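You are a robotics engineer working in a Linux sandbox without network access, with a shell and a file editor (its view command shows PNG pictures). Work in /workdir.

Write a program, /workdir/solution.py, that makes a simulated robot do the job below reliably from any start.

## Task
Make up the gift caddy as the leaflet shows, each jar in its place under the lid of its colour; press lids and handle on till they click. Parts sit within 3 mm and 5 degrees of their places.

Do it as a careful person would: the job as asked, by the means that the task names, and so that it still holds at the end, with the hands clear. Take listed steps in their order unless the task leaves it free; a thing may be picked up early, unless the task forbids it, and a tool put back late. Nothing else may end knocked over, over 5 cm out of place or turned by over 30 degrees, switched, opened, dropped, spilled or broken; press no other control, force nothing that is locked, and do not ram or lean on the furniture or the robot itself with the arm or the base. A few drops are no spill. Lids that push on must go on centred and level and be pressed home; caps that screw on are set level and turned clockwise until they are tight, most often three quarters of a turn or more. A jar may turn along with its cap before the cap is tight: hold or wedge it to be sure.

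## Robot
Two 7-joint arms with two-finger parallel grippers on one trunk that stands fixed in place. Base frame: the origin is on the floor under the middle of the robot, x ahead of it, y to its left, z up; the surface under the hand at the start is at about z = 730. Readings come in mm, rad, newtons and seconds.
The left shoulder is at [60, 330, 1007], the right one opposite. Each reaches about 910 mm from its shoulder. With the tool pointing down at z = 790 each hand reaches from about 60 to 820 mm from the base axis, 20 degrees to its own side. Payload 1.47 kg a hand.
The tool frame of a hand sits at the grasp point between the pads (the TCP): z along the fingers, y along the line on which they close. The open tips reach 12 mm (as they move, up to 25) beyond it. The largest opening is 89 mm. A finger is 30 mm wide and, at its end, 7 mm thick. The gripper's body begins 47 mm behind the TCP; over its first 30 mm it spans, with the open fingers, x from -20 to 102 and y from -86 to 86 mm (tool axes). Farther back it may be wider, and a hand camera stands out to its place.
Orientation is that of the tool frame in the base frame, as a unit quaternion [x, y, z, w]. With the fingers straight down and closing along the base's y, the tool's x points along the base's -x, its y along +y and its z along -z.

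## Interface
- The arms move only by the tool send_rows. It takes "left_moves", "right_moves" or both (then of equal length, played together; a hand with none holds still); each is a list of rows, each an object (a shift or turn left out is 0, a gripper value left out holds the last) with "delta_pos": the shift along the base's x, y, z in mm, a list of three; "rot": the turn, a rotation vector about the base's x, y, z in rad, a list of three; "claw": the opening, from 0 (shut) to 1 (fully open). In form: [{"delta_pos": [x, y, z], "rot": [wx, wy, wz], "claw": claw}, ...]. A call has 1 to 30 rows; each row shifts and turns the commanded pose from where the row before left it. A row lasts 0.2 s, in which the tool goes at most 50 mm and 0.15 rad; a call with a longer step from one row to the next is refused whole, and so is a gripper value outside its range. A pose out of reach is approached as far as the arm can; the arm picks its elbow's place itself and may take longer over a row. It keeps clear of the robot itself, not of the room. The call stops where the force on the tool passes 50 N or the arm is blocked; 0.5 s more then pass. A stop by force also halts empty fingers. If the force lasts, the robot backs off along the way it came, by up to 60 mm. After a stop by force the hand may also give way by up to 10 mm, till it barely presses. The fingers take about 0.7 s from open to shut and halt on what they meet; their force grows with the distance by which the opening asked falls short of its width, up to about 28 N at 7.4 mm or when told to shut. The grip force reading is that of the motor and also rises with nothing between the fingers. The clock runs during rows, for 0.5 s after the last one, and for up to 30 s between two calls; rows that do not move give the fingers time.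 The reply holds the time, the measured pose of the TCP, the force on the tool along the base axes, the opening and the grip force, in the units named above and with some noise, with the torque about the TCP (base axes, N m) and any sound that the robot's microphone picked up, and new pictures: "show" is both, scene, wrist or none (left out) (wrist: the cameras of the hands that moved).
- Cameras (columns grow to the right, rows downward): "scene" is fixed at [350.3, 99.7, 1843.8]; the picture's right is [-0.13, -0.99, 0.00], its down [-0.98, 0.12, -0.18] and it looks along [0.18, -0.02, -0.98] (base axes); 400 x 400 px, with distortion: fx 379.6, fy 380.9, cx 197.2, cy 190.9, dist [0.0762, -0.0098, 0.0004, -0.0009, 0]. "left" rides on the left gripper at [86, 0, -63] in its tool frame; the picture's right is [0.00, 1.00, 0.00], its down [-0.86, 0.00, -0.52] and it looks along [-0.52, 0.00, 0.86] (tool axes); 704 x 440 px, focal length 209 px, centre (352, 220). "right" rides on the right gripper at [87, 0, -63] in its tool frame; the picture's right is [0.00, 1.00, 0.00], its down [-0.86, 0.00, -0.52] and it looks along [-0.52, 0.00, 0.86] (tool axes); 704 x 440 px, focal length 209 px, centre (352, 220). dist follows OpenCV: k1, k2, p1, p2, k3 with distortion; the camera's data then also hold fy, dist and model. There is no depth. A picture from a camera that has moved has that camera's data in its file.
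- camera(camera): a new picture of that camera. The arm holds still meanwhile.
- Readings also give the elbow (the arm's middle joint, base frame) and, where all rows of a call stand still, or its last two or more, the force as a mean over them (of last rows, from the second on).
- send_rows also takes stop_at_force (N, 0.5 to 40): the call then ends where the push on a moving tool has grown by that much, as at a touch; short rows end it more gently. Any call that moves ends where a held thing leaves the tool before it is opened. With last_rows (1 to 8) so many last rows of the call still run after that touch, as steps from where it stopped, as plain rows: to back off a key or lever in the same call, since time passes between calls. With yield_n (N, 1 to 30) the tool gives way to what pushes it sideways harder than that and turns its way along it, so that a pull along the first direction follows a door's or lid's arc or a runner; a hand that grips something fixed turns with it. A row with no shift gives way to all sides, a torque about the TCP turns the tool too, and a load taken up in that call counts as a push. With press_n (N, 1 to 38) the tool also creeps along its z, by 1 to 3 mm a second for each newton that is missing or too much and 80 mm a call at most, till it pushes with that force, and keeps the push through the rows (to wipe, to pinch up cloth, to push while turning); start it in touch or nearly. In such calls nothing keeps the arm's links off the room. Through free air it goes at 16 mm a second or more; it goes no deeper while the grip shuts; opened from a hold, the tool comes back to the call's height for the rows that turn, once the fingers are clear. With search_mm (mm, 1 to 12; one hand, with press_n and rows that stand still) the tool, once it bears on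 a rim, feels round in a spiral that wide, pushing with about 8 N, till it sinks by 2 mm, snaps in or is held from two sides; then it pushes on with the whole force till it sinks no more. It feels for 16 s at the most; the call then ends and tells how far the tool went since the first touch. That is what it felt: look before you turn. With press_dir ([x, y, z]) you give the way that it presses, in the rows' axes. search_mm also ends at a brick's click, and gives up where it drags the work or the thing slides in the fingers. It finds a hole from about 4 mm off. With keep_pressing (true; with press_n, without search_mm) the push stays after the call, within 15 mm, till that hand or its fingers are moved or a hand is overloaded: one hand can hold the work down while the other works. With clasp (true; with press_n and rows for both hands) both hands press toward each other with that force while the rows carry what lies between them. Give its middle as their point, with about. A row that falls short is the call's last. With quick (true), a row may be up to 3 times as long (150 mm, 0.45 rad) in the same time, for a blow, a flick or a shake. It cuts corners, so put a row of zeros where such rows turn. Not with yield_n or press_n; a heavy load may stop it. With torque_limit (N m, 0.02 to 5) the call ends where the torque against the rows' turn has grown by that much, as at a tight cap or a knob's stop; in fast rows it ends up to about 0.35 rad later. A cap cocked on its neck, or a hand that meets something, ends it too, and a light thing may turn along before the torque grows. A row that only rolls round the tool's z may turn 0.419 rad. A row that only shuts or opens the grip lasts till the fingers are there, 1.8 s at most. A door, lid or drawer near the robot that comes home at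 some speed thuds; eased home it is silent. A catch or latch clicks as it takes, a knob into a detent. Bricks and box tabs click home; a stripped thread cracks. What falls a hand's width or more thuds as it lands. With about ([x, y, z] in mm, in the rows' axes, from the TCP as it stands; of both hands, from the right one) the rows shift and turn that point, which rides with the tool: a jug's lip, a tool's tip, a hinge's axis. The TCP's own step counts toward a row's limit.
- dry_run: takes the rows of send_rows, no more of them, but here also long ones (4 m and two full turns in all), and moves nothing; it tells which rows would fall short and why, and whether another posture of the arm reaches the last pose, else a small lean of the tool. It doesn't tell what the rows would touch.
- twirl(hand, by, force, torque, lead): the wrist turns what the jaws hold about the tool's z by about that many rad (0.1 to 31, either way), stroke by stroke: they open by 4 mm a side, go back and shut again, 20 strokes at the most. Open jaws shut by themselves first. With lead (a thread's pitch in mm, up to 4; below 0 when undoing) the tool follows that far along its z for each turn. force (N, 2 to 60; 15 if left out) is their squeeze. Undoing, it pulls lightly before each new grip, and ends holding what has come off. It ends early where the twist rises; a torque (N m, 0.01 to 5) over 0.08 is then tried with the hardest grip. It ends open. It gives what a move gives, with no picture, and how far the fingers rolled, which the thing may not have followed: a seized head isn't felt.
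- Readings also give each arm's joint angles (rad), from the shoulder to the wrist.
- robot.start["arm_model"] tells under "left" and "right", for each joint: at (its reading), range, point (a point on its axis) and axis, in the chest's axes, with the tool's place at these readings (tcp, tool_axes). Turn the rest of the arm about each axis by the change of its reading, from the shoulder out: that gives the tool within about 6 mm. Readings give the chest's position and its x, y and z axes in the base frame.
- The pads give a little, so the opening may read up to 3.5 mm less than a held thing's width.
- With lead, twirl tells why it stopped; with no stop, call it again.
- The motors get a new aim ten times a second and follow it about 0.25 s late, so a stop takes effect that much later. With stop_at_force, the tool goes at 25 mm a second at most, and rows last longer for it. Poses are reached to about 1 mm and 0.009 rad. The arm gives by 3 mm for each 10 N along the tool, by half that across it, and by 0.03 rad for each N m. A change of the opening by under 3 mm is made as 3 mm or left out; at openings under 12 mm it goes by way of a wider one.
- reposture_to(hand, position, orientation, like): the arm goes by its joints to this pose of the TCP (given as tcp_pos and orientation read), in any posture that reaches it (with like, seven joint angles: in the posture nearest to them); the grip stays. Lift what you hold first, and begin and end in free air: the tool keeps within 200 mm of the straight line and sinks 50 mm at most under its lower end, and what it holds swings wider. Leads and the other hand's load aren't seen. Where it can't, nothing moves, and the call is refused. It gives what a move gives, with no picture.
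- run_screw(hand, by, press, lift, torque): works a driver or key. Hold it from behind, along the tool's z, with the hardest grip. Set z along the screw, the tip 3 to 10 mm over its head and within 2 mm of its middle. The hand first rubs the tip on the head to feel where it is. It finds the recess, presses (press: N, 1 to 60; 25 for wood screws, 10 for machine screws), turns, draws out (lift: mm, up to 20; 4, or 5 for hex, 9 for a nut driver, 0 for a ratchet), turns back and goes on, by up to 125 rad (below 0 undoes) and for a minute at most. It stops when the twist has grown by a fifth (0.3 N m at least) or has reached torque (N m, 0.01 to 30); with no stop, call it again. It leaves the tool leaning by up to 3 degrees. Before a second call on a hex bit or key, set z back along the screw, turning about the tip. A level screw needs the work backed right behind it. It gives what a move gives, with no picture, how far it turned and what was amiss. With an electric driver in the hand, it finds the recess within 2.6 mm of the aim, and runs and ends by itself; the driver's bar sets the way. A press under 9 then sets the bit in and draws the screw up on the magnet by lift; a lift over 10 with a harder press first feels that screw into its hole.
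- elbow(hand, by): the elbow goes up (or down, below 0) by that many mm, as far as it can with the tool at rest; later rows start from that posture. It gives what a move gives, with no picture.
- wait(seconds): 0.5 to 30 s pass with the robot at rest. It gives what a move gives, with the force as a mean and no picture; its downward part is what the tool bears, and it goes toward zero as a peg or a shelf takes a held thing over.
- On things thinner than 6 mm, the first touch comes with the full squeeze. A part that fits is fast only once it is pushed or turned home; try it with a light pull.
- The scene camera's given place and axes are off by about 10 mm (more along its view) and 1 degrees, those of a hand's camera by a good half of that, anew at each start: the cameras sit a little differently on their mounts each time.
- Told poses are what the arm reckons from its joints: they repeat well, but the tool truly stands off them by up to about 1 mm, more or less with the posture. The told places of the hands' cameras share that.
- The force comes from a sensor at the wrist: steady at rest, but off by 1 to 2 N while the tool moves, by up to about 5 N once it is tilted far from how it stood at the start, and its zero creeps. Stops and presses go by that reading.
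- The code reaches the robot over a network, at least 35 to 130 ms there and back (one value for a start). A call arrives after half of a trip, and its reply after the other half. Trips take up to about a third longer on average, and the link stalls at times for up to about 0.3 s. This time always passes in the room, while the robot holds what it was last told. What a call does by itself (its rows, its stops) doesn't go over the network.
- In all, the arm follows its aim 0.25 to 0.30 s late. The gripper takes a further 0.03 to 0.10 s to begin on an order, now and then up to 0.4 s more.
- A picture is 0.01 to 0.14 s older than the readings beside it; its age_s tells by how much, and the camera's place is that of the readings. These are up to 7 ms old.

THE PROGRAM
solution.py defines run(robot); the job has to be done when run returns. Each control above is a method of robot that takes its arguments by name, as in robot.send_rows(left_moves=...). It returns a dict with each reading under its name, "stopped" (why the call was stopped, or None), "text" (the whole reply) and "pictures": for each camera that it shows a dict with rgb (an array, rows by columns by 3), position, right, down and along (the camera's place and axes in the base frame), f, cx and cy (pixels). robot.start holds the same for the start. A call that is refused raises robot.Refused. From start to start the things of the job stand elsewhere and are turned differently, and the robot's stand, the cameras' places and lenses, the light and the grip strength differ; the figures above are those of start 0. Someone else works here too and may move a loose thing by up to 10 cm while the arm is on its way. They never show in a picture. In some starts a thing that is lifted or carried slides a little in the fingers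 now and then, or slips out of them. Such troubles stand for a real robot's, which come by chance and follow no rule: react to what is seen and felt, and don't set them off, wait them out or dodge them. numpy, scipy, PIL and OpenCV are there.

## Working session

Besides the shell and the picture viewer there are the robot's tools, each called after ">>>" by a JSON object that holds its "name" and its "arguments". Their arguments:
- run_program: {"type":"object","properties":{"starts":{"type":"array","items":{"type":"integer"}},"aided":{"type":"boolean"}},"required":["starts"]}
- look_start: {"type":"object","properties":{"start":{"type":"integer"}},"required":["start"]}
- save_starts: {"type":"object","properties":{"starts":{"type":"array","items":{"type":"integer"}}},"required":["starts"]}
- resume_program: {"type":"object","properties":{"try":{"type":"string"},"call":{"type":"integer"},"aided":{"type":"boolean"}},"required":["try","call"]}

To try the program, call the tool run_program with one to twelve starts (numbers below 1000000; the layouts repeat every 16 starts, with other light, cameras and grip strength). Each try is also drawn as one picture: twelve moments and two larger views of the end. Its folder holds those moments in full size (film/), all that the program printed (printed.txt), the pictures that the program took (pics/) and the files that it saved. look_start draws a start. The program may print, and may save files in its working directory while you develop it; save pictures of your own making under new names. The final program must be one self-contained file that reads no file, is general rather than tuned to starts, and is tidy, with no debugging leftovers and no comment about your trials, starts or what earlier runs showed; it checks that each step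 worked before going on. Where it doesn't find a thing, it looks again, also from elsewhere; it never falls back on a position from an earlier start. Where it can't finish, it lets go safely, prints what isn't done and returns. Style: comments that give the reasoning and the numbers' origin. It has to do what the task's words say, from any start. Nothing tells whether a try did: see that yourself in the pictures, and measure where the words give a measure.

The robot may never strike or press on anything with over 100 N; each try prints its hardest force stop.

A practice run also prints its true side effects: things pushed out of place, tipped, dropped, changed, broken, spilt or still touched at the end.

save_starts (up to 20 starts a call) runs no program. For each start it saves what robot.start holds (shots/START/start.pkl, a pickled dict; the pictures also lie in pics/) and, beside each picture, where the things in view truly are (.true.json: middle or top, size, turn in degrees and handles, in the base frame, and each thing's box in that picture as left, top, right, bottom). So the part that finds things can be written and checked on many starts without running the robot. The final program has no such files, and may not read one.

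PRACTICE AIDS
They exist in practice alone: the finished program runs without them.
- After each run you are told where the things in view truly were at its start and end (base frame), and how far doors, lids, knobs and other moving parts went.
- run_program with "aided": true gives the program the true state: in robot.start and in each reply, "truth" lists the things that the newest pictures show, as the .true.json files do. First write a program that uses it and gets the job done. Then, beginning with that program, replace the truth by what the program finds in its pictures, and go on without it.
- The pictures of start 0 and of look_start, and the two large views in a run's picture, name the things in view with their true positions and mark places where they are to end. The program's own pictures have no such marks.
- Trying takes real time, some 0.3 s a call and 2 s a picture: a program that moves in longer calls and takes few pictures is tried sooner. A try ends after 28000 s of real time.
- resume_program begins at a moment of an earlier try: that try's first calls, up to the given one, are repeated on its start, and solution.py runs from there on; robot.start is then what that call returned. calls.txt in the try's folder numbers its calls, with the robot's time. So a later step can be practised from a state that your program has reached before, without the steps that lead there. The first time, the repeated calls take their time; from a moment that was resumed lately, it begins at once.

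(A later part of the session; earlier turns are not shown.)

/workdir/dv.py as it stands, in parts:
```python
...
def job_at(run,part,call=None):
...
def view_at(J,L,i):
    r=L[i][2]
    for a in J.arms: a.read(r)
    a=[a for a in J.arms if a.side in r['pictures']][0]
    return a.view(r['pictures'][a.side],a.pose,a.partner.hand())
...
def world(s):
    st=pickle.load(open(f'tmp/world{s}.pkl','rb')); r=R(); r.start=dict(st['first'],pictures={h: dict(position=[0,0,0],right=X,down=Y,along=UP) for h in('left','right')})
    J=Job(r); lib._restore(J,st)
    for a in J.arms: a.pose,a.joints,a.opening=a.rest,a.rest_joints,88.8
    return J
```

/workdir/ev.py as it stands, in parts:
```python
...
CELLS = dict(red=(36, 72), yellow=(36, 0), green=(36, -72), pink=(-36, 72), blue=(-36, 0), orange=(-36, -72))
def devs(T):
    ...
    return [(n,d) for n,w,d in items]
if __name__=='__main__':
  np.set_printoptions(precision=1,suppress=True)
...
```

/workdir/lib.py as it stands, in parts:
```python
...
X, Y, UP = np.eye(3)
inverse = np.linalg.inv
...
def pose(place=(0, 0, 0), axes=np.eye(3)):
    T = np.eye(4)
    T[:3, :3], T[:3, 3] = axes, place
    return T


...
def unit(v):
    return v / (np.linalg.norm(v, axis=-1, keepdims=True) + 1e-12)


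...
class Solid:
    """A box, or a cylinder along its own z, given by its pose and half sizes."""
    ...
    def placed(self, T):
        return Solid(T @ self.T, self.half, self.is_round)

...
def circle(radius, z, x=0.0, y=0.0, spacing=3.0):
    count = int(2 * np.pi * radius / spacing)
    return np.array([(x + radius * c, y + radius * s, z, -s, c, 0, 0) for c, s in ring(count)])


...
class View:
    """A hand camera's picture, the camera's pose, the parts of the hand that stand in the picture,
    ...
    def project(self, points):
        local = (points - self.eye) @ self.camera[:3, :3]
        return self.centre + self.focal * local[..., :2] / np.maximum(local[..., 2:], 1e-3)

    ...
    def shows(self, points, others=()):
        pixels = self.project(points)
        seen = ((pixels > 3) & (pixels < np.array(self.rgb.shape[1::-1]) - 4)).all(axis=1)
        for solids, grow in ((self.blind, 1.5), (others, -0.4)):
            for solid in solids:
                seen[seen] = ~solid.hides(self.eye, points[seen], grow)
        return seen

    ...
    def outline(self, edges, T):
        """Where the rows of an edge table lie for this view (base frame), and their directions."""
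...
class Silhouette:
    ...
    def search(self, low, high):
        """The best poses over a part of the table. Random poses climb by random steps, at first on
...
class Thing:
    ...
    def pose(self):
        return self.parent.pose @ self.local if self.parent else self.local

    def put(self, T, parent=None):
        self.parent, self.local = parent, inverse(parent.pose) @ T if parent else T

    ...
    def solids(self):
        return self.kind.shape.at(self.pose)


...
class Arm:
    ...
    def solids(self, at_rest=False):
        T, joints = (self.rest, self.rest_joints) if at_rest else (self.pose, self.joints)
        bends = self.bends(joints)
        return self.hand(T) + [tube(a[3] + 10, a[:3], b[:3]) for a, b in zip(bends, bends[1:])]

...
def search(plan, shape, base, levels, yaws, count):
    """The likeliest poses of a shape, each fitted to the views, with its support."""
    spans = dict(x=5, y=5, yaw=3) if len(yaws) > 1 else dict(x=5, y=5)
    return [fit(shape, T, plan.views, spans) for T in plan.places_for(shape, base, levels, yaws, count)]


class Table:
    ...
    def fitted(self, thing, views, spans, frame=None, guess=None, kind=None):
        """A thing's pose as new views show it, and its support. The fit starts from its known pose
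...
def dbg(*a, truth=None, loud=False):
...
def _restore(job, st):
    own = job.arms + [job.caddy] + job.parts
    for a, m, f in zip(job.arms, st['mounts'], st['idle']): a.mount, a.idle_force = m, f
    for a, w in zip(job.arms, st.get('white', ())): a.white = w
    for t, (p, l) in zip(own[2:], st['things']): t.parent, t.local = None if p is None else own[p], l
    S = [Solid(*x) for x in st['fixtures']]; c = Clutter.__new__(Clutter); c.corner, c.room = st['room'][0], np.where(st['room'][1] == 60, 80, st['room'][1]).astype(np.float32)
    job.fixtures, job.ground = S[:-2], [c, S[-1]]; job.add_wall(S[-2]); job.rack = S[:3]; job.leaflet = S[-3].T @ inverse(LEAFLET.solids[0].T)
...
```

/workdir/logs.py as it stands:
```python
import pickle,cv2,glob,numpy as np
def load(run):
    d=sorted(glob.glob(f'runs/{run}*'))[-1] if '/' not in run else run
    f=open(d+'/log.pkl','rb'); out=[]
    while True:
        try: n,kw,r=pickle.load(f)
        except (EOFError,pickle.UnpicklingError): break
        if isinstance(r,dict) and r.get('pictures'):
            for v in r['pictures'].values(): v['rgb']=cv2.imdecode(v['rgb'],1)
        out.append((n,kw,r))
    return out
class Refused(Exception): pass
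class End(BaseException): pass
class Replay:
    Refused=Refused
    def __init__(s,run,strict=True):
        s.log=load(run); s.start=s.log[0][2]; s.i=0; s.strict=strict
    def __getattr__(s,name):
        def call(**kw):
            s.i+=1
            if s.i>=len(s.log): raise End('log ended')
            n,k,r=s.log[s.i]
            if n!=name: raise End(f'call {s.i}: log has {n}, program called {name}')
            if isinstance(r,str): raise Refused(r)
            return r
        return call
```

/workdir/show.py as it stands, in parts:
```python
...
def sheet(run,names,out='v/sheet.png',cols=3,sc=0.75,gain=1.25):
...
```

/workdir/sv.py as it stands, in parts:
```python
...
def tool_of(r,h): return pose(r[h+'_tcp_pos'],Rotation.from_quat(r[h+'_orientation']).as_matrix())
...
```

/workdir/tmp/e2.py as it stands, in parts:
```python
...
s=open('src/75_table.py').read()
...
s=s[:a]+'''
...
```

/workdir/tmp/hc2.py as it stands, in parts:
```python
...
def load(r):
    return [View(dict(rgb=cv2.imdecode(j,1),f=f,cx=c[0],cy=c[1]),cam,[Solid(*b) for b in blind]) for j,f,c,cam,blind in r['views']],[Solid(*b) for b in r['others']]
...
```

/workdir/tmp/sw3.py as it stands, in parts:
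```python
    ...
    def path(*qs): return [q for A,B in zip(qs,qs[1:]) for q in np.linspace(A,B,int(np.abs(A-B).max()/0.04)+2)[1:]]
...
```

View /workdir/tmp/endf.png

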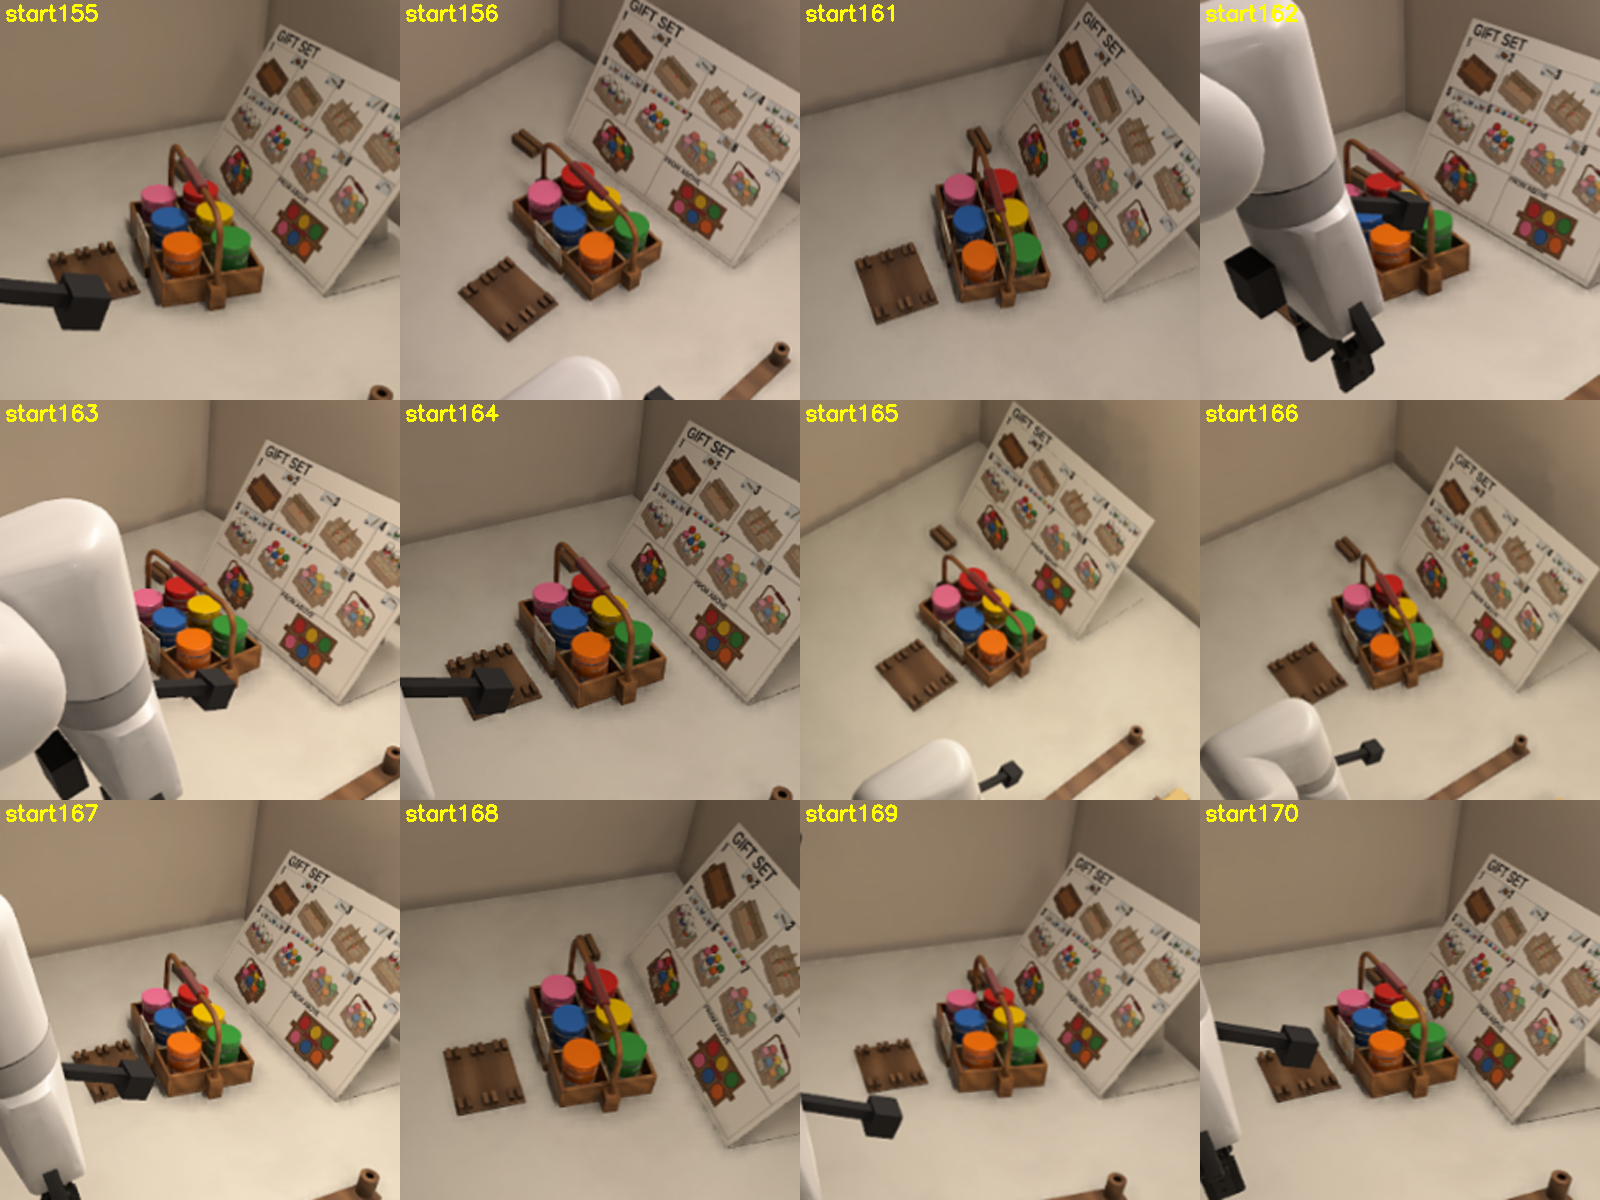

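```bash
cd /workdir && export PYTHONPATH=.:$PYTHONPATH && cat > tmp/missv.py <<'E'
import sys,glob,re,numpy as np
from ev import devs,CELLS
np.set_printoptions(precision=1,suppress=True,sign=' ')
N=['gift caddy','long divider','short divider','short divider']+[c+' cracker jar' for c in 'red yellow green pink blue orange'.split()]+['gift card']
E={c:[] for c in CELLS}
for run in sys.argv[1:]:
 for line in open(f'tmp/e{run}.txt'):
    s,yaw,*v=line.split(); v=np.array(v,float).reshape(-1,2); Z=[753,756,756,756]+[771]*6+[768]
    D=dict(devs([dict(name=n,centre=[*p,z],yaw=float(yaw)) for n,p,z in zip(N,v,Z)]))
    a=np.radians(float(yaw)+90); R=np.array([[np.cos(a),-np.sin(a)],[np.sin(a),np.cos(a)]])
    cur=None; M={}
    for l in open(f'runs/{run}_start{s}/dbg.txt'):
        m=re.search(r' (\w+) lid: (left|right) cost \S+ tilt (\d+) x \S+ yaw \S+ -> (\S+)',l)
        if m: cur=m[1]; how=f'{m[2][0]}{m[3]}/{m[4]}'
        m=re.search(r'miss \[(.*?)\]',l)
        if m: M[cur]=(-np.array(m[1].split(),float)[:2]@R,how)
    print(s,' '.join(f"{c[:3]} {M[c][1]:8s}{M[c][0]}{D[c[:3]+'j'][:2]}" for c in CELLS if np.linalg.norm(D[c[:3]+'j'])>1.7))
    for c in CELLS: E[c].append(D[c[:3]+'j'][:2]-M[c][0])
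for c in CELLS: print(c,np.mean(E[c],0),np.std(E[c],0))
E
python tmp/missv.py 063; cat src/50_vision*; grep -n "handle\|TROUBLE" runs/063_start161/dbg.txt | grep -v "candidate\|scores" | cut -c1-140 | tail -32
```

```text
155 ora r30/30  [-0.3  1.2][-0.3  2. ]
156 
161 yel l38/-60 [ 0.1 -0.2][-1.2  1.6] pin l0/-15  [-0.9  0.9][-3.3  1.2] blu l15/-45 [-0.  -0.5][-2.2  1.4] ora l8/-45  [-0.3 -0.2][-3.1  1.2]
162 gre r22/45  [-0.   0.1][ 0.8  2.1] blu r30/30  [ 0.7  0.2][ 1.   1.7]
163 
164 yel r30/45  [-0.5 -0.2][ 0.5  1.7]
165 
166 ora r8/30   [ 0.4 -1.1][-0.4 -1.8]
167 yel l15/-45 [ 0.2 -1.2][-0.1 -2. ] gre r22/45  [-0.4  0.8][ 0.5  2.8] blu r30/45  [ 0.3  0.3][ 1.1  2. ]
168 
169 ora l0/-45  [ 0.5 -0.4][-1.4 -1.2]
170 
red [-0.3 -0.4] [ 0.6  0.5]
yellow [-0.5  0.1] [ 0.6  1. ]
green [ 0.2  0.5] [ 0.7  1. ]
pink [-0.4  0. ] [ 0.8  0.7]
blue [-0.3  0.6] [ 0.7  0.7]
orange [-0.8  0. ] [ 0.8  0.8]


# ---------------------------------------------------------------- pictures and edge fitting

def lookup(image, pixels):
    """Bilinear values of an image at an array of (column, row) places."""
    flat = pixels.reshape(-1, 2).astype(np.float32)
    # remap takes a table with fewer than 32767 rows and columns.
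    table = np.resize(flat, (len(flat) // 512 + 1, 512, 2))
    values = cv2.remap(image, table, None, cv2.INTER_LINEAR, borderMode=cv2.BORDER_REPLICATE)
    return values.reshape(-1, *image.shape[2:])[:len(flat)].reshape(*pixels.shape[:-1], *image.shape[2:])


def tint(colours):
    """Colours as complex numbers: the angle is the hue, the size the saturation."""
    return colours @ np.exp(2j * np.pi / 3 * np.arange(3)) / (colours.max(axis=-1) + 1e-6)


class View:
    """A hand camera's picture, the camera's pose, the parts of the hand that stand in the picture,
    and the colour that the bare table has for this camera."""

    def __init__(self, picture, camera, blind=(), white=None):
        self.rgb, self.camera, self.blind, self.white = picture["rgb"], camera, list(blind), white
        self.focal = picture["f"]
        # The told centre counts from the picture's corner, array indices from the first pixel's middle.
        self.centre = np.array([picture["cx"], picture["cy"]]) - 0.5
        self.smooth = cv2.GaussianBlur(self.rgb.astype(np.float32), (0, 0), 0.6)

    @property
    def eye(self):
        return self.camera[:3, 3]

    def project(self, points):
        local = (points - self.eye) @ self.camera[:3, :3]
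        return self.centre + self.focal * local[..., :2] / np.maximum(local[..., 2:], 1e-3)

    def tints(self, points):
        return tint(lookup(self.smooth, self.project(points)) / self.white)

    def rays(self, pixels):
        """Unit rays through pixels, in the camera's own axes."""
        return unit(np.c_[(pixels - self.centre) / self.focal, np.ones(len(pixels))])

    def shows(self, points, others=()):
        pixels = self.project(points)
        seen = ((pixels > 3) & (pixels < np.array(self.rgb.shape[1::-1]) - 4)).all(axis=1)
        for solids, grow in ((self.blind, 1.5), (others, -0.4)):
            for solid in solids:
                seen[seen] = ~solid.hides(self.eye, points[seen], grow)
        return seen

    def depths(self, solids):
        """How far each pixel sees until it meets one of the solids; 2 m at the most."""
        rows, columns = self.rgb.shape[:2]
        ends = carry(self.camera, 2000 * self.rays(np.mgrid[2:rows:4, 2:columns:4][::-1].reshape(2, -1).T))
        depths = 2000 * np.min([solid.entry(self.eye, ends, 1.5) for solid in solids], axis=0).astype(np.float32)
        nearest = cv2.erode(depths.reshape(rows // 4, -1), None)
        return cv2.resize(nearest, (columns, rows), interpolation=cv2.INTER_NEAREST)

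    def clear(self):
        """1 at each pixel that the hand leaves free; 0 at the others and round the border."""
        return np.pad(self.depths(self.blind)[1:-1, 1:-1] == 2000, 1).astype(np.float32)

    def outline(self, edges, T):
        """Where the rows of an edge table lie for this view (base frame), and their directions."""
        points, ways, radii = carry(T, edges[:, :3]), edges[:, 3:6] @ T[:3, :3].T, edges[:, 6:]
        across = np.cross(ways, points - self.eye)
        sight = 1 - (radii / np.linalg.norm(across, axis=1, keepdims=True)) ** 2
        # A rod that is seen end-on has no outline along it; such rows get no direction.
        return points + radii * unit(across) / np.sqrt(np.maximum(sight, 0.1)), ways * (sight > 0.1)


def nudge(freedom, amounts):
    """A small change of pose along the named freedoms (mm, degrees)."""
    change = dict.fromkeys(("x", "y", "z", "roll", "pitch", "yaw"), 0.0)
    change.update(zip(freedom, amounts))
    values = np.array(list(change.values()))
    return pose(values[:3], Rotation.from_rotvec(np.radians(values[3:])).as_matrix())


PROFILE_STEP = 0.5      # pixels
FAINT_EDGE = 0.035      # change of colour per pixel, as a share of the brightness, that counts half


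def edge_profiles(shape, T, views, freedom, others, width):
    """For each visible edge point: how strong an edge the picture shows at each offset across
    it, and how many pixels it moves that way per unit of each freedom."""
    offsets = np.arange(-width, width + 0.1, PROFILE_STEP)
    solids = [solid.placed(T) for solid in shape.opaque] + list(others)
    strengths, slopes = [np.zeros((0, len(offsets) - 2))], [np.zeros((0, len(freedom)))]
    for view in views:
        points, ways = view.outline(shape.edges, T)
        along = view.project(points + ways) - view.project(points)
        # An edge seen nearly end-on covers too few pixels to count.
        seen = view.shows(points, solids) & (np.linalg.norm(along, axis=1) > 0.2)
        if not seen.any():
            continue
        pixels, along = view.project(points[seen]), unit(along[seen])
        normals = along[:, ::-1] * (1, -1)
        across = pixels[:, None] + offsets[:, None] * normals[:, None]
        colours = sum(lookup(view.smooth, across + step * along[:, None]) for step in (-1, 0, 1)) / 3
        change = np.linalg.norm(colours[:, 2:] - colours[:, :-2], axis=2) / (2 * PROFILE_STEP)
        strengths.append(change / (np.linalg.norm(colours, axis=2).mean(axis=1, keepdims=True) + 60))
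        moved = [view.project(view.outline(shape.edges[seen], T @ nudge(freedom, step))[0])
                 for step in 0.1 * np.eye(len(freedom))]
        slopes.append(np.array([((m - pixels) * normals).sum(axis=1) / 0.1 for m in moved]).T)
    return np.vstack(strengths), np.vstack(slopes)


def best_on_grid(strengths, slopes, spans):
    """The change of pose, each freedom within its span, that lays the most points on edges."""
    pace = np.sqrt((slopes ** 2).mean(axis=0)) + 1e-6
    # Steps of about 0.8 pixels, but no more than some 10000 changes in all.
    most = int(10000 ** (1 / len(spans))) // 2
    counts = np.clip(np.ceil(spans * pace / 0.8), 1, most).astype(int)
    changes = np.array(list(itertools.product(*[np.linspace(-s, s, 2 * n + 1) for s, n in zip(spans, counts)])))
    thin = slice(None, None, len(slopes) // 500 + 1)
    scores = strengths[thin] / (strengths[thin] + FAINT_EDGE)
    columns = np.rint(changes @ slopes[thin].T / PROFILE_STEP).astype(int) + scores.shape[1] // 2
    total = scores[np.arange(len(scores)), np.clip(columns, 0, scores.shape[1] - 1)].mean(axis=1)
    # Of two equally good poses take the one nearer the guess.
    return changes[np.argmax(total - 0.01 * ((changes / spans) ** 2).sum(axis=1))]


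def nearest_peaks(strengths):
    """Offset (pixels) and trust (0 to 1) of the edge that lies nearest the middle of each profile."""
    left, mid, right = strengths[:, :-2], strengths[:, 1:-1], strengths[:, 2:]
    offsets = (np.arange(mid.shape[1]) - mid.shape[1] // 2) * PROFILE_STEP
    trust = (mid >= left) * (mid > right) * mid ** 2 / (mid ** 2 + FAINT_EDGE ** 2)
    pick = np.arange(len(mid)), np.argmax(trust / (1 + offsets ** 2), axis=1)
    summit = (right - left) / (2 * (2 * mid - left - right) + 1e-9) * PROFILE_STEP
    return np.where(trust[pick] > 0, offsets[pick[1]] + summit[pick], 0), trust[pick]


def fit(shape, T, views, spans, others=()):
    """Lays a shape's edges on the pictures' edges. spans tells, by freedom in the shape's own
    frame, how far the pose may be off. Gives the pose and its support: the share of the edges
    in view that the pictures bear out, 0 if too little is in view."""
    freedom, spans = list(spans), np.array(list(spans.values()), float)
    strengths, slopes = edge_profiles(shape, T, views, freedom, others, 2)
    if len(slopes) < 12:
        return T, 0.0
    width = min(40, int(np.percentile(np.abs(slopes) @ spans, 90)) + 2)
    amounts = best_on_grid(*edge_profiles(shape, T, views, freedom, others, width), spans)
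    for tolerance in (1.0, 0.7, 0.5, 0.5):
        strengths, slopes = edge_profiles(shape, T @ nudge(freedom, amounts), views, freedom, others, 3)
        if len(slopes) < 12:
            return T, 0.0
        offsets, trust = nearest_peaks(strengths)
        weights = trust / (1 + (offsets / tolerance) ** 2) ** 2
        # A freedom that the pictures hardly show stays near the guess.
        hold = 4 / spans ** 2
        normal = slopes.T @ (slopes * weights[:, None]) + np.diag(hold)
        amounts = amounts + np.linalg.solve(normal, slopes.T @ (weights * offsets) - hold * amounts)
    return T @ nudge(freedom, amounts), float(np.mean(trust * (np.abs(offsets) < 0.8)))
3: 33    62 handle [ 659.7 -289.9  734. ] -0.1 0.65
7: 33    62 handle: right cost 33.7 tilt 45 x -38 yaw -0 -> 83 [-1.4  0.6  1.4  2.3 -1.8  0.5  1.4]
160:246   488 TROUBLE the green lid slipped out of the fingers
280:385   746 handle: right cost 32.1 tilt 55 x -42 yaw -0 -> 80 [ 0.1  0.2  0.1  2.5  0.3 -0.6 -0.2]
281:391   758   fit handle: 0.68 [-1.6  0.1  0. ] [ 0.  0. -0.]
285:395   767 TROUBLE the handle slipped out of the fingers
286:395   767 find again handle
309:402   782   merits handle [0.28, 0.37, 0.39, 0.72, 0.73]
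331:408   807   merits handle [0.25, 0.25, 0.26, 0.54, 0.64]
332:408   807 found handle 89 [ 606. -277.  736.]
333:408   807 handle: right cost 32.7 tilt 55 x -42 yaw 0 -> 80 [ 0.8 -0.2 -0.   2.2 -1.   0.7  1.4]
334:408   807 handle: left cost 35.2 tilt 15 x 27 yaw 20 -> -105 [ 0.9  0.9 -0.   1.3 -0.3  1.   1.4]
335:412   828   fit handle: 0.70 [-0.5  2.   0. ] [ 0.   0.   0.4]
339:416   835 TROUBLE the handle slipped out of the fingers
340:416   835 find again handle
361:423   852   merits handle [0.25, 0.6, 0.61]
383:429   877   merits handle [0.27, 0.41, 0.53]
384:429   877 found handle 89 [ 561. -262.  735.]
385:429   877 handle: right cost 32.7 tilt 55 x -42 yaw 0 -> 80 [ 0.8 -0.2 -0.   2.2 -1.   0.7  1.4]
386:429   877 handle: left cost 33.1 tilt 1 x 25 yaw -1 -> -90 [ 0.8  0.9 -0.   1.3 -0.   1.1  0.8]
387:433   895   fit handle: 0.67 [ 2.7  2.3  0. ] [-0.   0.   0.3]
389:437   906 handle: right cost 34.0 tilt 55 x -42 yaw 90 -> 80 [ 0.   0.1  0.1  1.7  1.   1.3 -1.7]
390:440   911   fit handle: 0.77 [ 2.  -0.5 -0. ] [-0.1 -0.2 -0.1]
391:440   911 handle: right cost 33.6 tilt 55 x -42 yaw 90 -> 80 [ 0.   0.1  0.1  1.7  1.   1.3 -1.7]
392:445   917   fit handle: 0.92 [-0.1 -1.2  0. ] [-0. -0. -0.]
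396:455   937   fit handle: 0.71 [-0.1  0.   0.1] [-0.1  0.1  0. ]
```

```bash
cd /workdir && export PYTHONPATH=.:$PYTHONPATH && grep -n "miss\|fit caddy\|lid: left\|lid: right" runs/063_start161/dbg.txt | sed -n 22,70p | cut -c1-120; cat sv.py | head -40; cat src/55_cal*
```

```text
108:198   396   miss [ 1.1 -5.3 -0. ] True
109:204   405   fit caddy: 0.51 [-0.2  0.   0. ] [ 0.   0.   0.1]
111:204   405   miss [-0.1  0.2 -0. ] True
112:204   405 yellow lid: left cost 15.4 tilt 38 x -8 yaw -60 -> -60 [ 0.7  0.9  0.1  1.5  0.5  0.1 -0.8]
116:212   422   fit caddy: 0.50 [-0.4  2.4  0. ] [ 0.   0.   0.1]
150:232   462   fit caddy: 0.75 [-0.9 -0.6  0. ] [ 0.   0.  -0.4]
152:232   462   miss [-1.4 -1.4  0. ] True
153:238   471   fit caddy: 0.79 [ 0.4 -0.2  0. ] [ 0.   0.  -0.2]
155:238   471   miss [-0.1  0.2  0. ] True
156:238   471 green lid: right cost 13.0 tilt 30 x -5 yaw 45 -> 30 [ 1.   0.5 -0.1  2.1 -0.5  0.   0.6]
165:252   511 green lid: right cost 13.0 tilt 30 x -5 yaw 45 -> 30 [ 1.   0.5 -0.1  2.1 -0.5  0.   0.6]
169:260   531   fit caddy: 0.88 [ 0.3 -2.8  0. ] [ 0.   0.  -0.2]
180:274   549   fit caddy: 0.86 [-0.1 -0.2  0. ] [ 0.   0.  -0.1]
182:274   549   miss [-0.6  1.2  0. ] True
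183:280   557   fit caddy: 0.87 [ 0.4  0.6  0. ] [ 0.   0.   0.1]
185:280   557   miss [ 0.1  0.2 -0. ] True
186:280   557 pink lid: left cost 8.2 tilt 0 x 0 yaw -30 -> -15 [ 0.6  0.2 -0.   2.3  0.   0.6  0.1]
190:288   575   fit caddy: 0.67 [ 0.9  1.4  0. ] [ 0.   0.   0.4]
199:300   590   fit caddy: 0.52 [-1.6  0.1  0. ] [ 0.   0.  -0.3]
201:300   590   miss [ 0.7 -1.  -0. ] True
202:300   590 blue lid: left cost 11.8 tilt 15 x -1 yaw -45 -> -45 [ 0.6  0.9  0.   1.4  0.   0.7 -0.2]
206:308   606   fit caddy: 0.46 [ 0.7  2.3  0. ] [ 0.   0.   0.6]
242:332   651   fit caddy: 0.38 [ 0.4 -1.   0. ] [ 0.   0.  -0.3]
244:332   651   miss [ 1.1  3.   0. ] True
245:338   660   fit caddy: 0.39 [-0.2  0.1  0. ] [ 0.   0.   0.1]
247:338   660   miss [ 0.1  0.5  0. ] True
248:338   660 orange lid: left cost 11.0 tilt 8 x -0 yaw -45 -> -45 [ 0.7  0.5  0.   1.9  0.   0.6 -0.1]
252:347   680   fit caddy: 0.59 [ 0.5 -0.9  0. ] [ 0.   0.  -0.5]
261:359   695   fit caddy: 0.60 [-1.3 -0.8  0. ] [ 0.  0.  0.]
263:359   695   miss [ 0.1 -1.5  0. ] True
264:365   704   fit caddy: 0.58 [-0.1  0.8  0. ] [ 0.   0.   0.1]
266:365   704   miss [ 0.3  0.2  0. ] True
272:376   724   fit caddy: 0.71 [ 0.3 -1.4  0. ] [ 0.   0.  -0.2]
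277:385   746   fit caddy: 0.71 [ 0.1  0.6  0. ] [ 0.   0.  -0.2]
397:455   937   fit caddy: 0.70 [ 1.4  3.2  0. ] [ 0.   0.   0.3]
import logs,pickle,glob,numpy as np
from lib import *
RUNS={s:(f'010_start{s}' if s<3 else f'011_start{s}') for s in range(15)}
def tool_of(r,h): return pose(r[h+'_tcp_pos'],Rotation.from_quat(r[h+'_orientation']).as_matrix())
def cam_of(p): return pose(p['position'],Rotation.from_matrix(np.array([p['right'],p['down'],p['along']]).T).as_matrix())
def survey(s):
    L=logs.load(RUNS[s]); out={'left':[],'right':[]}; T={}
    for n,kw,r in L:
        for t in r.get('truth') or []: T[t['name']+(str(int(t['centre'][0])) if 'short' in t['name'] else '')]=t
        if n=='camera':
            h=kw['camera']
            if h!='scene': out[h].append((r['pictures'][h],tool_of(last,h)))
        else: last=r
    return out,T,L[0][2]
def views(s,per_view=False):
    C=pickle.load(open('cal.pkl','rb')); o,T,st=survey(s); V={}
    for h in o:
        mount,pts,cams=C[s,h]
        V[h]=[View(p,c if per_view else t@mount,[b.placed(t) for b in fingers(88.8)+HAND_BODY[:1]]) for (p,t),c in zip(o[h],cams)]
    return V,T
def strength(view,edges,T,solids):
    p,w=view.outline(edges,T); ok=view.shows(p,solids)
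    if not ok.any(): return np.zeros(0)
    p,w=p[ok],w[ok]; px=view.project(p); a=unit(view.project(p+w)-px); n=a[:,::-1]*(1,-1)
    c1,c2=lookup(view.smooth,px+.5*n),lookup(view.smooth,px-.5*n); g=np.linalg.norm(c1-c2,axis=1)/(np.linalg.norm(c1+c2,axis=1)/2+60)
    return g/(g+.05)
def true_pose(t):
    n=t['name']; c=np.array(t['centre']); yaw=t['yaw']
    if 'caddy' in n:
        T=standing(c[0],c[1],730,yaw+90); return shifted(T,4*T[:3,0])
    return standing(c[0],c[1],t['foot_top_z'][0],yaw)
def snap(run,name,k=0,opening=60):
    C=pickle.load(open('cal.pkl','rb')); p=pickle.load(open(sorted(glob.glob(f'runs/{run}*/snap*_{name}.pkl'))[k],'rb'))
    t=pose(p['tcp'],Rotation.from_quat(p['quat']).as_matrix()); v=View(p,t@C[0,p['hand']][0],[b.placed(t) for b in fingers(opening)+HAND_BODY[:1]]); v.tool=t
    return v
def draw(v,items,sc=4,pad=25,size=None,others=(),gain=.75,dots=True):
    P=np.vstack([v.project(v.outline(sh.edges,T)[0]) for sh,T in items]); lo=np.clip(P.min(0)-pad,0,None).astype(int); hi=np.minimum(P.max(0)+pad,(704,440)).astype(int)
    if (hi-lo).min()<5: return np.zeros((size or 100,size or 100,3),np.uint8)
    if size: sc=size/(hi-lo).max()
    im=cv2.resize((255*(v.rgb[lo[1]:hi[1],lo[0]:hi[0]]/255.)**gain).astype(np.uint8),None,fx=sc,fy=sc,interpolation=cv2.INTER_CUBIC)


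# ---------------------------------------------------------------- finding the camera's true mount

def matched_rays(views):
    """Features that two views share: both views' numbers and the ray in each (camera axes)."""
    sift = cv2.SIFT_create(contrastThreshold=0.02, enable_precise_upscale=True)
    found = []
    for view in views:
        keys, codes = sift.detectAndCompute(cv2.cvtColor(view.rgb, cv2.COLOR_RGB2GRAY), None)
        pixels = np.array([key.pt for key in keys])
        found.append((pixels, np.sqrt(codes / codes.sum(axis=1, keepdims=True))))
    rows = []
    for i, j in itertools.combinations(range(len(views)), 2):
        pairs = cv2.BFMatcher().knnMatch(found[i][1], found[j][1], k=2)
        clear = [(a.queryIdx, a.trainIdx) for a, b in pairs if a.distance < 0.75 * b.distance]
        first, second = np.array(clear, int).reshape(-1, 2).T
        u, v = found[i][0][first], found[j][0][second]
        # What stays at its place in the picture is part of the hand.
        rows.append(np.c_[np.tile((i, j), (len(u), 1)), views[i].rays(u), views[j].rays(v)][
            np.linalg.norm(u - v, axis=1) > 4])
    return np.vstack(rows)


def crossings(cameras, matches):
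    """Where each match's two rays pass each other, and the angle (rad) by which they miss."""
    A, B = cameras[matches[:, 0].astype(int)], cameras[matches[:, 1].astype(int)]
    a = np.einsum("nij,nj->ni", A[:, :3, :3], matches[:, 2:5])
    b = np.einsum("nij,nj->ni", B[:, :3, :3], matches[:, 5:8])
    base, normal = B[:, :3, 3] - A[:, :3, 3], np.cross(a, b)
    square = (normal ** 2).sum(axis=1) + 1e-12
    s, t = ((np.cross(base, ray) * normal).sum(axis=1) / square for ray in (b, a))
    miss = (unit(normal) * base).sum(axis=1) / np.hypot(s, t)
    return A[:, :3, 3] + s[:, None] * a, np.where((s > 60) & (t > 60), miss, 1.0)


def calibrate(pictures, tools, mount):
    """The camera's pose in the tool frame, from pictures taken at the given tool poses with the
    fingers wide open, starting from the told mount. Also gives points of the room, triangulated.

    The room's features, seen from several sides, fix how the camera is turned but only roughly
    where it sits; the fingers, whose size is known, then fix the place to a few tenths of a mm."""
    views = [View(picture, tool @ mount) for picture, tool in zip(pictures, tools)]
    matches = matched_rays(views)
    points, miss = crossings(np.array([view.camera for view in views]), matches)
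    matches = matches[(np.abs(miss) < 0.06) & (np.abs(points[:, 2] - TABLE - 150) < 220)]
    # Of all pictures' median only the hand is left sharp.
    median = dict(pictures[0], rgb=np.median([picture["rgb"] for picture in pictures], axis=0))

    def poses(x):
        changes = x.reshape(-1, 6)
        turns = Rotation.from_rotvec(np.radians(changes[:, 3:])).as_matrix()
        own, *slack = [pose(change[:3], turn) for change, turn in zip(changes, turns)]
        return mount @ own, np.array([tool @ play @ mount @ own for tool, play in zip(tools, slack)])

    def misfit(x, softness, spread):
        pixels = crossings(poses(x)[1], matches)[1] * views[0].focal / softness
        return np.r_[np.sign(pixels) * np.sqrt(np.log1p(pixels ** 2)) * softness / 0.3, x / spread]

    # Each told tool pose may be off by some 0.5 mm and 0.1 degrees of its own.
    play = np.tile([0.5] * 3 + [0.1] * 3, len(tools))
    x = np.zeros(6 + len(play))
    for softness, place_spread, span in ((8, 15, 0), (3, 15, 0), (1, 15, 7), (0.5, 0.1, 2), (0.5, 0.1, 1)):
        spread = np.r_[[place_spread] * 3, [1.0] * 3, play]
        x = least_squares(misfit, x, args=(softness, spread), x_scale=spread, max_nfev=12).x
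        if span:
            mount, x[:6] = poses(x)[0], 0
            off = fit(FINGER_OUTLINE, pose(), [View(median, mount)], dict(x=span, y=span, z=span))[0]
            mount = shifted(mount, -off[:3, 3])
    points, miss = crossings(poses(x)[1], matches)
    return mount, points[np.abs(miss) * views[0].focal < 0.7]
```

```bash
cd /workdir && export PYTHONPATH=.:$PYTHONPATH && sed -n 40,60p sv.py; cat > tmp/v161.py <<'E'
from dv import *
import sys
run=sys.argv[1]; tiles=[]
lib.dbg=lambda *a,**k:None
for part,call in [map(int,a.split(':')) for a in sys.argv[2:]]:
    J,L=job_at(run,part+1); v=view_at(J,L,call); lid=J.parts[part]
    im=cv2.resize((255*(v.rgb/255.)**.6).astype(np.uint8),None,fx=2.2,fy=2.2,interpolation=cv2.INTER_CUBIC)
    for th in (J.caddy,lid):
        p,w=v.outline(th.kind.shape.edges,th.pose); riders=[s for q in J.parts if q.parent is th for s in q.solids()]
        ok=v.shows(p,[s.placed(th.pose) for s in th.kind.shape.opaque]+J.solids(th)+riders)
        for x,y in (v.project(p[ok])+.5)*2.2-.5: cv2.circle(im,(int(round(x)),int(round(y))),1,(0,255,255) if th is lid else (0,255,0),-1)
    tiles.append(im[:720,100:1450,::-1])
cv2.imwrite('tmp/sheet.png',np.vstack(tiles))
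E
python tmp/v161.py 063_start161 12:300 14:365
```

```text
    im=cv2.resize((255*(v.rgb[lo[1]:hi[1],lo[0]:hi[0]]/255.)**gain).astype(np.uint8),None,fx=sc,fy=sc,interpolation=cv2.INTER_CUBIC)
    for sh,T in items if dots else []:
        p=v.outline(sh.edges,T)[0]; ok=v.shows(p,sh.at(T)+list(others))
        for q in (v.project(p[ok])-lo+.5)*sc-.5: cv2.circle(im,tuple((q*16).astype(int)),14,(0,255,255),-1,cv2.LINE_AA,4)
    if size: im=cv2.copyMakeBorder(im[:size,:size],0,max(0,size-im.shape[0]),0,max(0,size-im.shape[1]),0)
    return im
def grid(ims,cols,name='a'):
    ims=list(ims)
    while len(ims)%cols: ims.append(ims[0]*0)
    cv2.imwrite(f'v/{name}.png',np.vstack([np.hstack(ims[i:i+cols]) for i in range(0,len(ims),cols)])[...,::-1])
```

View /workdir/tmp/sheet.png

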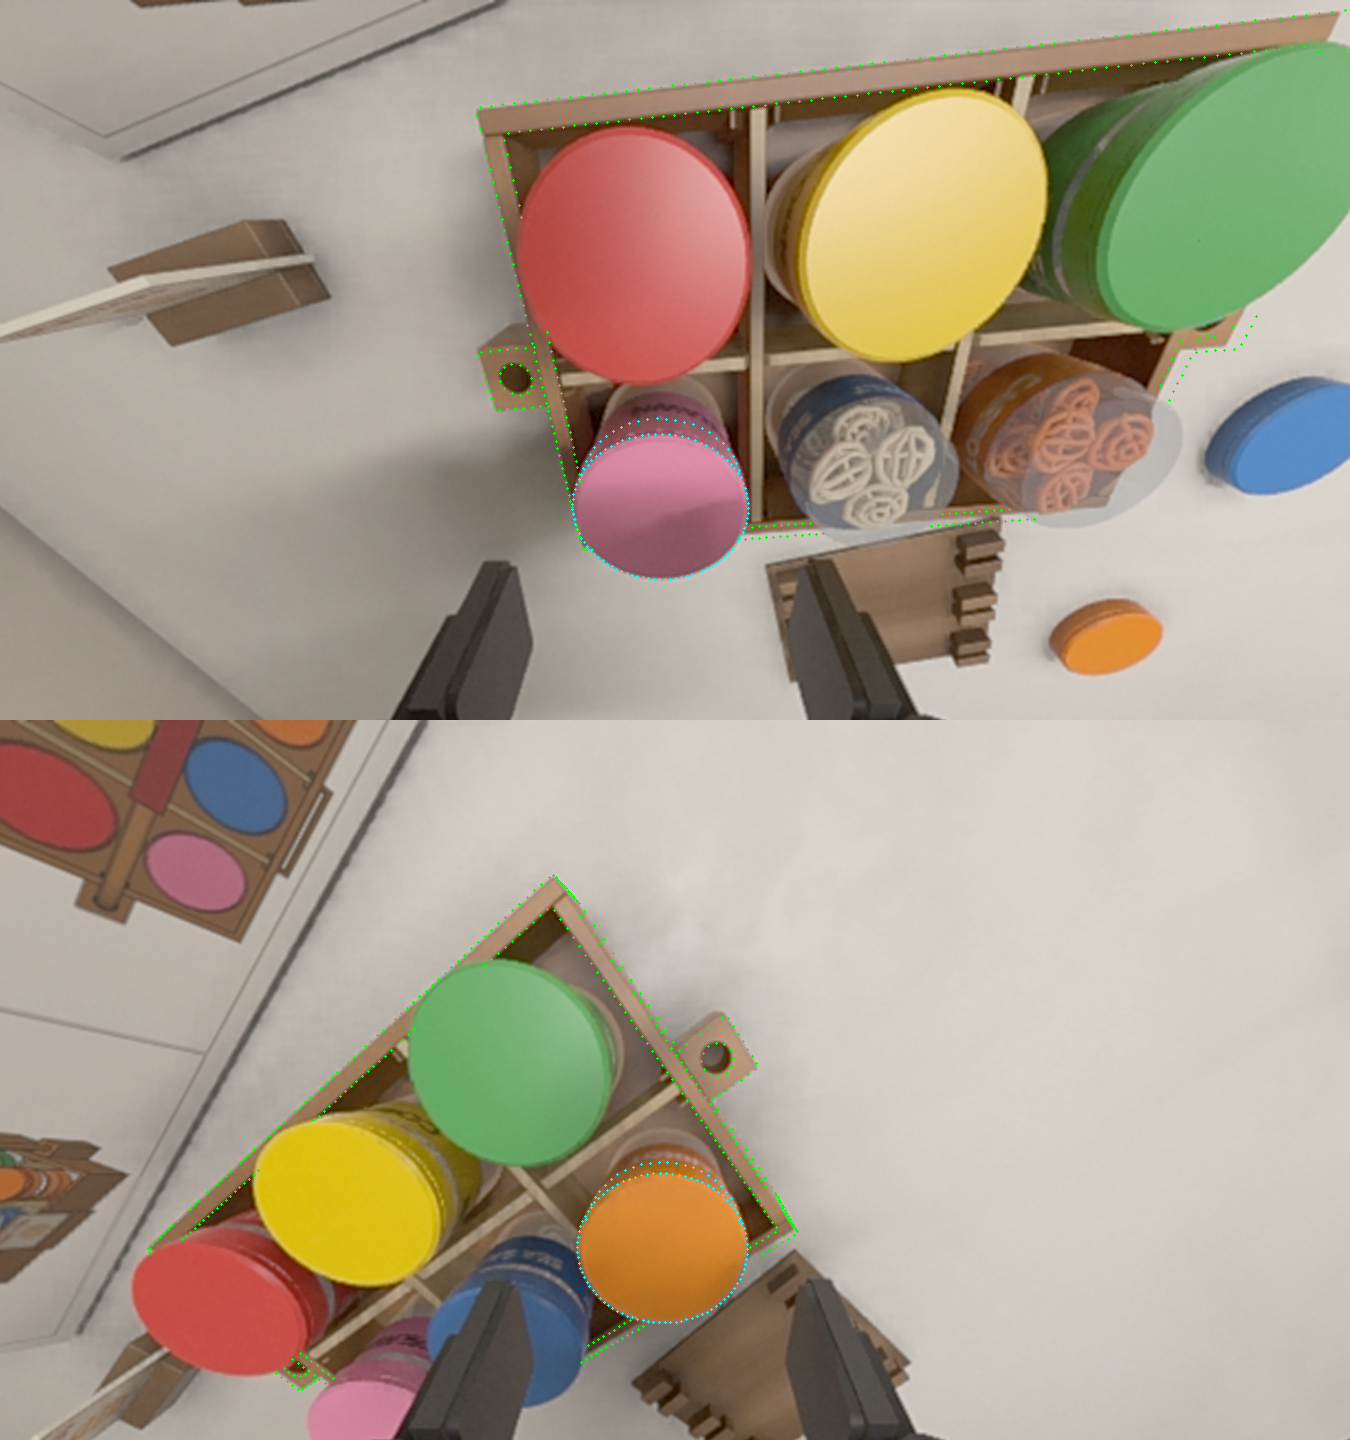

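```bash
cd /workdir && export PYTHONPATH=.:$PYTHONPATH && cat > tmp/mkcen.py <<'E'
"""collects the last centring picture of each lid, with the true end offset"""
from dv import *
import sys,os,re
from ev import devs
lib.dbg=lambda *a,**k:None
N=['gift caddy','long divider','short divider','short divider']+[c+' cracker jar' for c in 'red yellow green pink blue orange'.split()]+['gift card']
truth={}
for f in glob.glob('tmp/e06*.txt'):
  for line in open(f):
    s,yaw,*v=line.split(); v=np.array(v,float).reshape(-1,2); Z=[753,756,756,756]+[771]*6+[768]
    truth[f'runs/{f[5:8]}_start{s}']=dict(devs([dict(name=n,centre=[*p,z],yaw=float(yaw)) for n,p,z in zip(N,v,Z)]))
for f in glob.glob('runs/03[12]*/end_truth.pkl')+glob.glob('runs/04[5-9]*/end_truth.pkl')+glob.glob('runs/05*/end_truth.pkl'):
    D=devs(pickle.load(open(f,'rb')))
    if D: truth[os.path.dirname(f)]=dict(D)
os.makedirs('tmp/cen',exist_ok=True)
for d in sorted(truth):
    if not(os.path.exists(d+'/state_16.pkl') and os.path.exists(d+'/state_00.pkl')) or os.path.exists(f'tmp/cen/{d[5:]}.pkl'): continue
    marks={int(f[-6:-4]):pickle.load(open(f,'rb'))['n'] for f in glob.glob(d+'/state_*')}
    J,L=job_at(d[5:],16); out=[]
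    for k in range(9,15):
        st=pickle.load(open(f'{d}/state_{k+1:02d}.pkl','rb')); lib._restore(J,st); i=marks[k+1]
        while not(isinstance(L[i][2],dict) and L[i][2].get('pictures')): i-=1
        v=view_at(J,L,i); side=list(L[i][2]['pictures'])[0]; key=J.parts[k].colour[:3]+'j'
        if key not in truth[d]: continue
        out.append(dict(k=k,i=i,side=side,pic=dict(L[i][2]['pictures'][side],rgb=cv2.imencode('.png',v.rgb)[1]),cam=v.camera,blind=[(s.T,s.half,s.is_round) for s in v.blind],st=st,true=truth[d][key][:2],tool=tool_of(L[i][2],side)))
    pickle.dump(out,open(f'tmp/cen/{d[5:]}.pkl','wb'))
E
python tmp/mkcen.py; ls tmp/cen | wc -l; cat > tmp/cen.py <<'E'
from dv import *
import sys
lib.dbg=lambda *a,**k:None
J=world(0)
def cases(pat='*'):
    for f in sorted(glob.glob(f'tmp/cen/{pat}.pkl')):
        for c in pickle.load(open(f,'rb')):
            lib._restore(J,c['st']); c['run']=f[8:-4]
            c['v']=View(dict(c['pic'],rgb=cv2.imdecode(c['pic']['rgb'],1)),c['cam'],[Solid(*b) for b in c['blind']]); yield c,J.parts[c['k']]
def rel(lid): return (lid.local-lid.seat)[:2,3]
if __name__=='__main__':
  for c,lid in cases(sys.argv[1]):
    C=J.caddy.pose; v=c['v']; was=rel(lid); s0=J.fitted(J.caddy,[v],dict(x=1,y=1,yaw=.5))[1]
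    for sp in (dict(x=4,y=4,z=5,yaw=1),dict(x=2,y=2,z=2,roll=1,pitch=1,yaw=1),dict(x=2,y=2,z=2,roll=1,pitch=1,yaw=1)):
        T,s=J.fitted(J.caddy,[v],sp,J.caddy.pose@pose(40*UP)); J.caddy.put(T)
    P,s2=J.fitted(lid,[v],dict(x=6,y=6),lid.pose); lid.put(P,J.caddy)
    D=inverse(C@pose(40*UP))@T@pose(40*UP)
    print(c['run'][4:],lid.name[:3],c['side'][0],f'{s0:.2f} {s:.2f} {s2:.2f}',D[:3,3],np.degrees(Rotation.from_matrix(D[:3,:3]).as_rotvec()),'old',was-c['true'],'new',rel(lid)-c['true'])
E
python tmp/cen.py '063_start16[1247]'
```

```text
39
start161 red l 0.50 0.74 0.51 [-0.8  0.9 -3.3] [ 0.2  0.1 -0. ] old [1.1 0.2] new [ 1.1 -0.7]
start161 yel l 0.79 0.90 0.78 [ 0.4 -1.5 -2.8] [ 0.1  0.1 -0. ] old [ 1.3 -1.8] new [ 1.  -0.3]
start161 gre r 0.87 0.86 0.70 [ 0.  -0.2  0.1] [ 0.1  0.  -0. ] old [-0.1 -1.1] new [-0.3 -0.6]
start161 pin l 0.52 0.74 0.63 [ 0.5  0.8 -3.1] [0.3 0.3 0.2] old [ 2.4 -0.3] new [ 0.5 -0.7]
start161 blu l 0.42 0.80 0.53 [-0.1 -1.3 -2.6] [ 0.4 -0.1 -0.3] old [ 2.2 -1.9] new [ 1.2 -0.3]
start161 ora l 0.60 0.79 0.53 [ 0.6 -0.  -2.3] [0.6 0.2 0. ] old [ 2.9 -1.5] new [1.3 0.1]
start162 red l 0.76 0.78 0.57 [-0.2  0.1 -0.6] [-0.2  0.3  0.1] old [0.3 0.2] new [-0.2 -0.5]
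start162 yel l 0.89 0.90 0.52 [-0.1 -0.  -0.3] [-0.  -0.1  0. ] old [ 0.5 -0.1] new [1.2 0.1]
start162 gre r 0.81 0.89 0.62 [ 0.  -0.1  0.6] [ 0.1  0.2 -0. ] old [-0.8 -2.1] new [-0.8 -1.9]
start162 pin r 0.81 0.82 0.84 [ 0.1  0.1 -0.3] [-0.1 -0.   0. ] old [ 1.3 -1. ] new [ 1.2 -1.2]
start162 blu r 0.79 0.79 0.66 [ 0.  -0.   0.2] [-0.  0. -0.] old [-0.3 -1.5] new [-0.4 -1.5]
start162 ora r 0.65 0.74 0.64 [-0.1 -0.   0.5] [ 0.2 -0.2 -0. ] old [ 0.7 -0.6] new [ 1.  -0.5]
start164 red l 0.68 0.88 0.73 [-0.   0.6  1.2] [0.  0.1 0. ] old [0.4 1. ] new [ 0.5 -0.3]
start164 yel r 0.82 0.91 0.59 [ 0.  -0.3  1. ] [-0.1  0.1 -0. ] old [-0.9 -1.9] new [ 0.1 -0.9]
start164 gre r 0.76 0.91 0.72 [-0.   0.2  1. ] [0.  0.1 0. ] old [-1.3 -1.3] new [-1.3 -1.5]
start164 pin l 0.76 0.80 0.72 [ 0.1 -0.4  0.6] [0.  0.  0.2] old [ 0.6 -0.5] new [ 0.7 -0.3]
start164 blu r 0.78 0.81 0.68 [-0.1 -0.2  0.6] [-0.1 -0.   0. ] old [ 0.7 -1. ] new [ 1. -1.]
start164 ora r 0.66 0.72 0.70 [0.1 0.6 1. ] [ 0.1 -0.  -0.5] old [0.2 0.7] new [0.8 0.2]
start167 red l 0.75 0.75 0.36 [-0.1  0.1 -0.5] [-0.3  0.   0.1] old [-0.3  0.9] new [-0.3  0.1]
start167 yel l 0.71 0.71 0.37 [-0.2 -0.2 -0.7] [ 0.1  0.1 -0. ] old [0.3 0.8] new [0.6 1.8]
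start167 gre r 0.62 0.81 0.44 [-0.  -1.3  1.6] [ 0.3  0.  -0. ] old [-0.9 -2. ] new [-0.7 -0.4]
start167 pin r 0.74 0.78 0.31 [-0.  -0.   0.9] [ 0.1 -0.1 -0.1] old [-0.9 -1. ] new [-1.  -0.4]
start167 blu r 0.66 0.68 0.61 [-0.  -0.4  0.6] [0.2 0.1 0. ] old [-0.9 -1.7] new [-0.8 -1.1]
start167 ora r 0.56 0.68 0.63 [0.3 0.4 1. ] [ 0.2  0.2 -0.3] old [0.4 0.9] new [0.3 0.7]
```

```bash
cd /workdir && export PYTHONPATH=.:$PYTHONPATH && cat > tmp/cen2.py <<'E'
from tmp.cen import *
np.set_printoptions(precision=2,suppress=True,sign=' ')
S4=dict(x=5,y=5,z=4,yaw=2); S6=dict(x=2,y=2,z=2,roll=1,pitch=1,yaw=1); S6b=dict(x=3,y=3,z=4,roll=.5,pitch=.5,yaw=1)
EST=dict(old=([],None),z=([S4],None),z2=([S4,dict(x=2,y=2,z=2,yaw=1)],None),six=([S4,S6,S6],None),sixb=([S6b],None),z_lz=([S4],dict(x=6,y=6,z=2)),lz=([],dict(x=6,y=6,z=3)))
E={k:[] for k in EST}; info=[]
for c,lid in cases():
    C=J.caddy.pose; v=c['v']; loc=lid.local
    for name,(steps,lsp) in EST.items():
        J.caddy.put(C); lid.local=loc
        for sp in steps: J.caddy.put(J.fitted(J.caddy,[v],sp,J.caddy.pose@pose(40*UP))[0])
        if name=='z2': dz=(J.caddy.pose-C)[2,3]
        if steps or lsp: lid.put(J.fitted(lid,[v],lsp or dict(x=9,y=9),lid.pose)[0],J.caddy)
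        E[name].append(rel(lid)-c['true'])
    d=(inverse(C)@c['tool'])[:2,0]
    info.append((c['run'],c['k'],c['side'],dz,unit(d)))
pickle.dump((E,info),open('tmp/cen2.pkl','wb'))
for k,e in E.items():
    e=np.array(e); n=np.linalg.norm(e-e.mean(0),axis=1); print(k,e.mean(0),e.std(0),np.percentile(n,[50,90,98,100]))
E
time python tmp/cen2.py
```

```text
old [ 0.23 -0.21] [ 0.74  0.78] [ 0.85  1.62  2.43  3.14]
z [ 0.25 -0.2 ] [ 0.62  0.68] [ 0.74  1.37  1.86  2.26]
z2 [ 0.24 -0.19] [ 0.62  0.69] [ 0.75  1.39  1.87  2.25]
six [ 0.19 -0.21] [ 0.64  0.67] [ 0.79  1.39  1.83  2.06]
sixb [ 0.22 -0.21] [ 0.64  0.66] [ 0.75  1.36  1.84  2.08]
z_lz [ 0.5  -0.26] [ 0.66  0.64] [ 0.75  1.43  1.79  2.55]
lz [ 0.57 -0.26] [ 0.73  0.75] [ 0.77  1.69  2.42  2.62]
real	2m12.234s
user	4m17.308s
sys	0m2.577s
```

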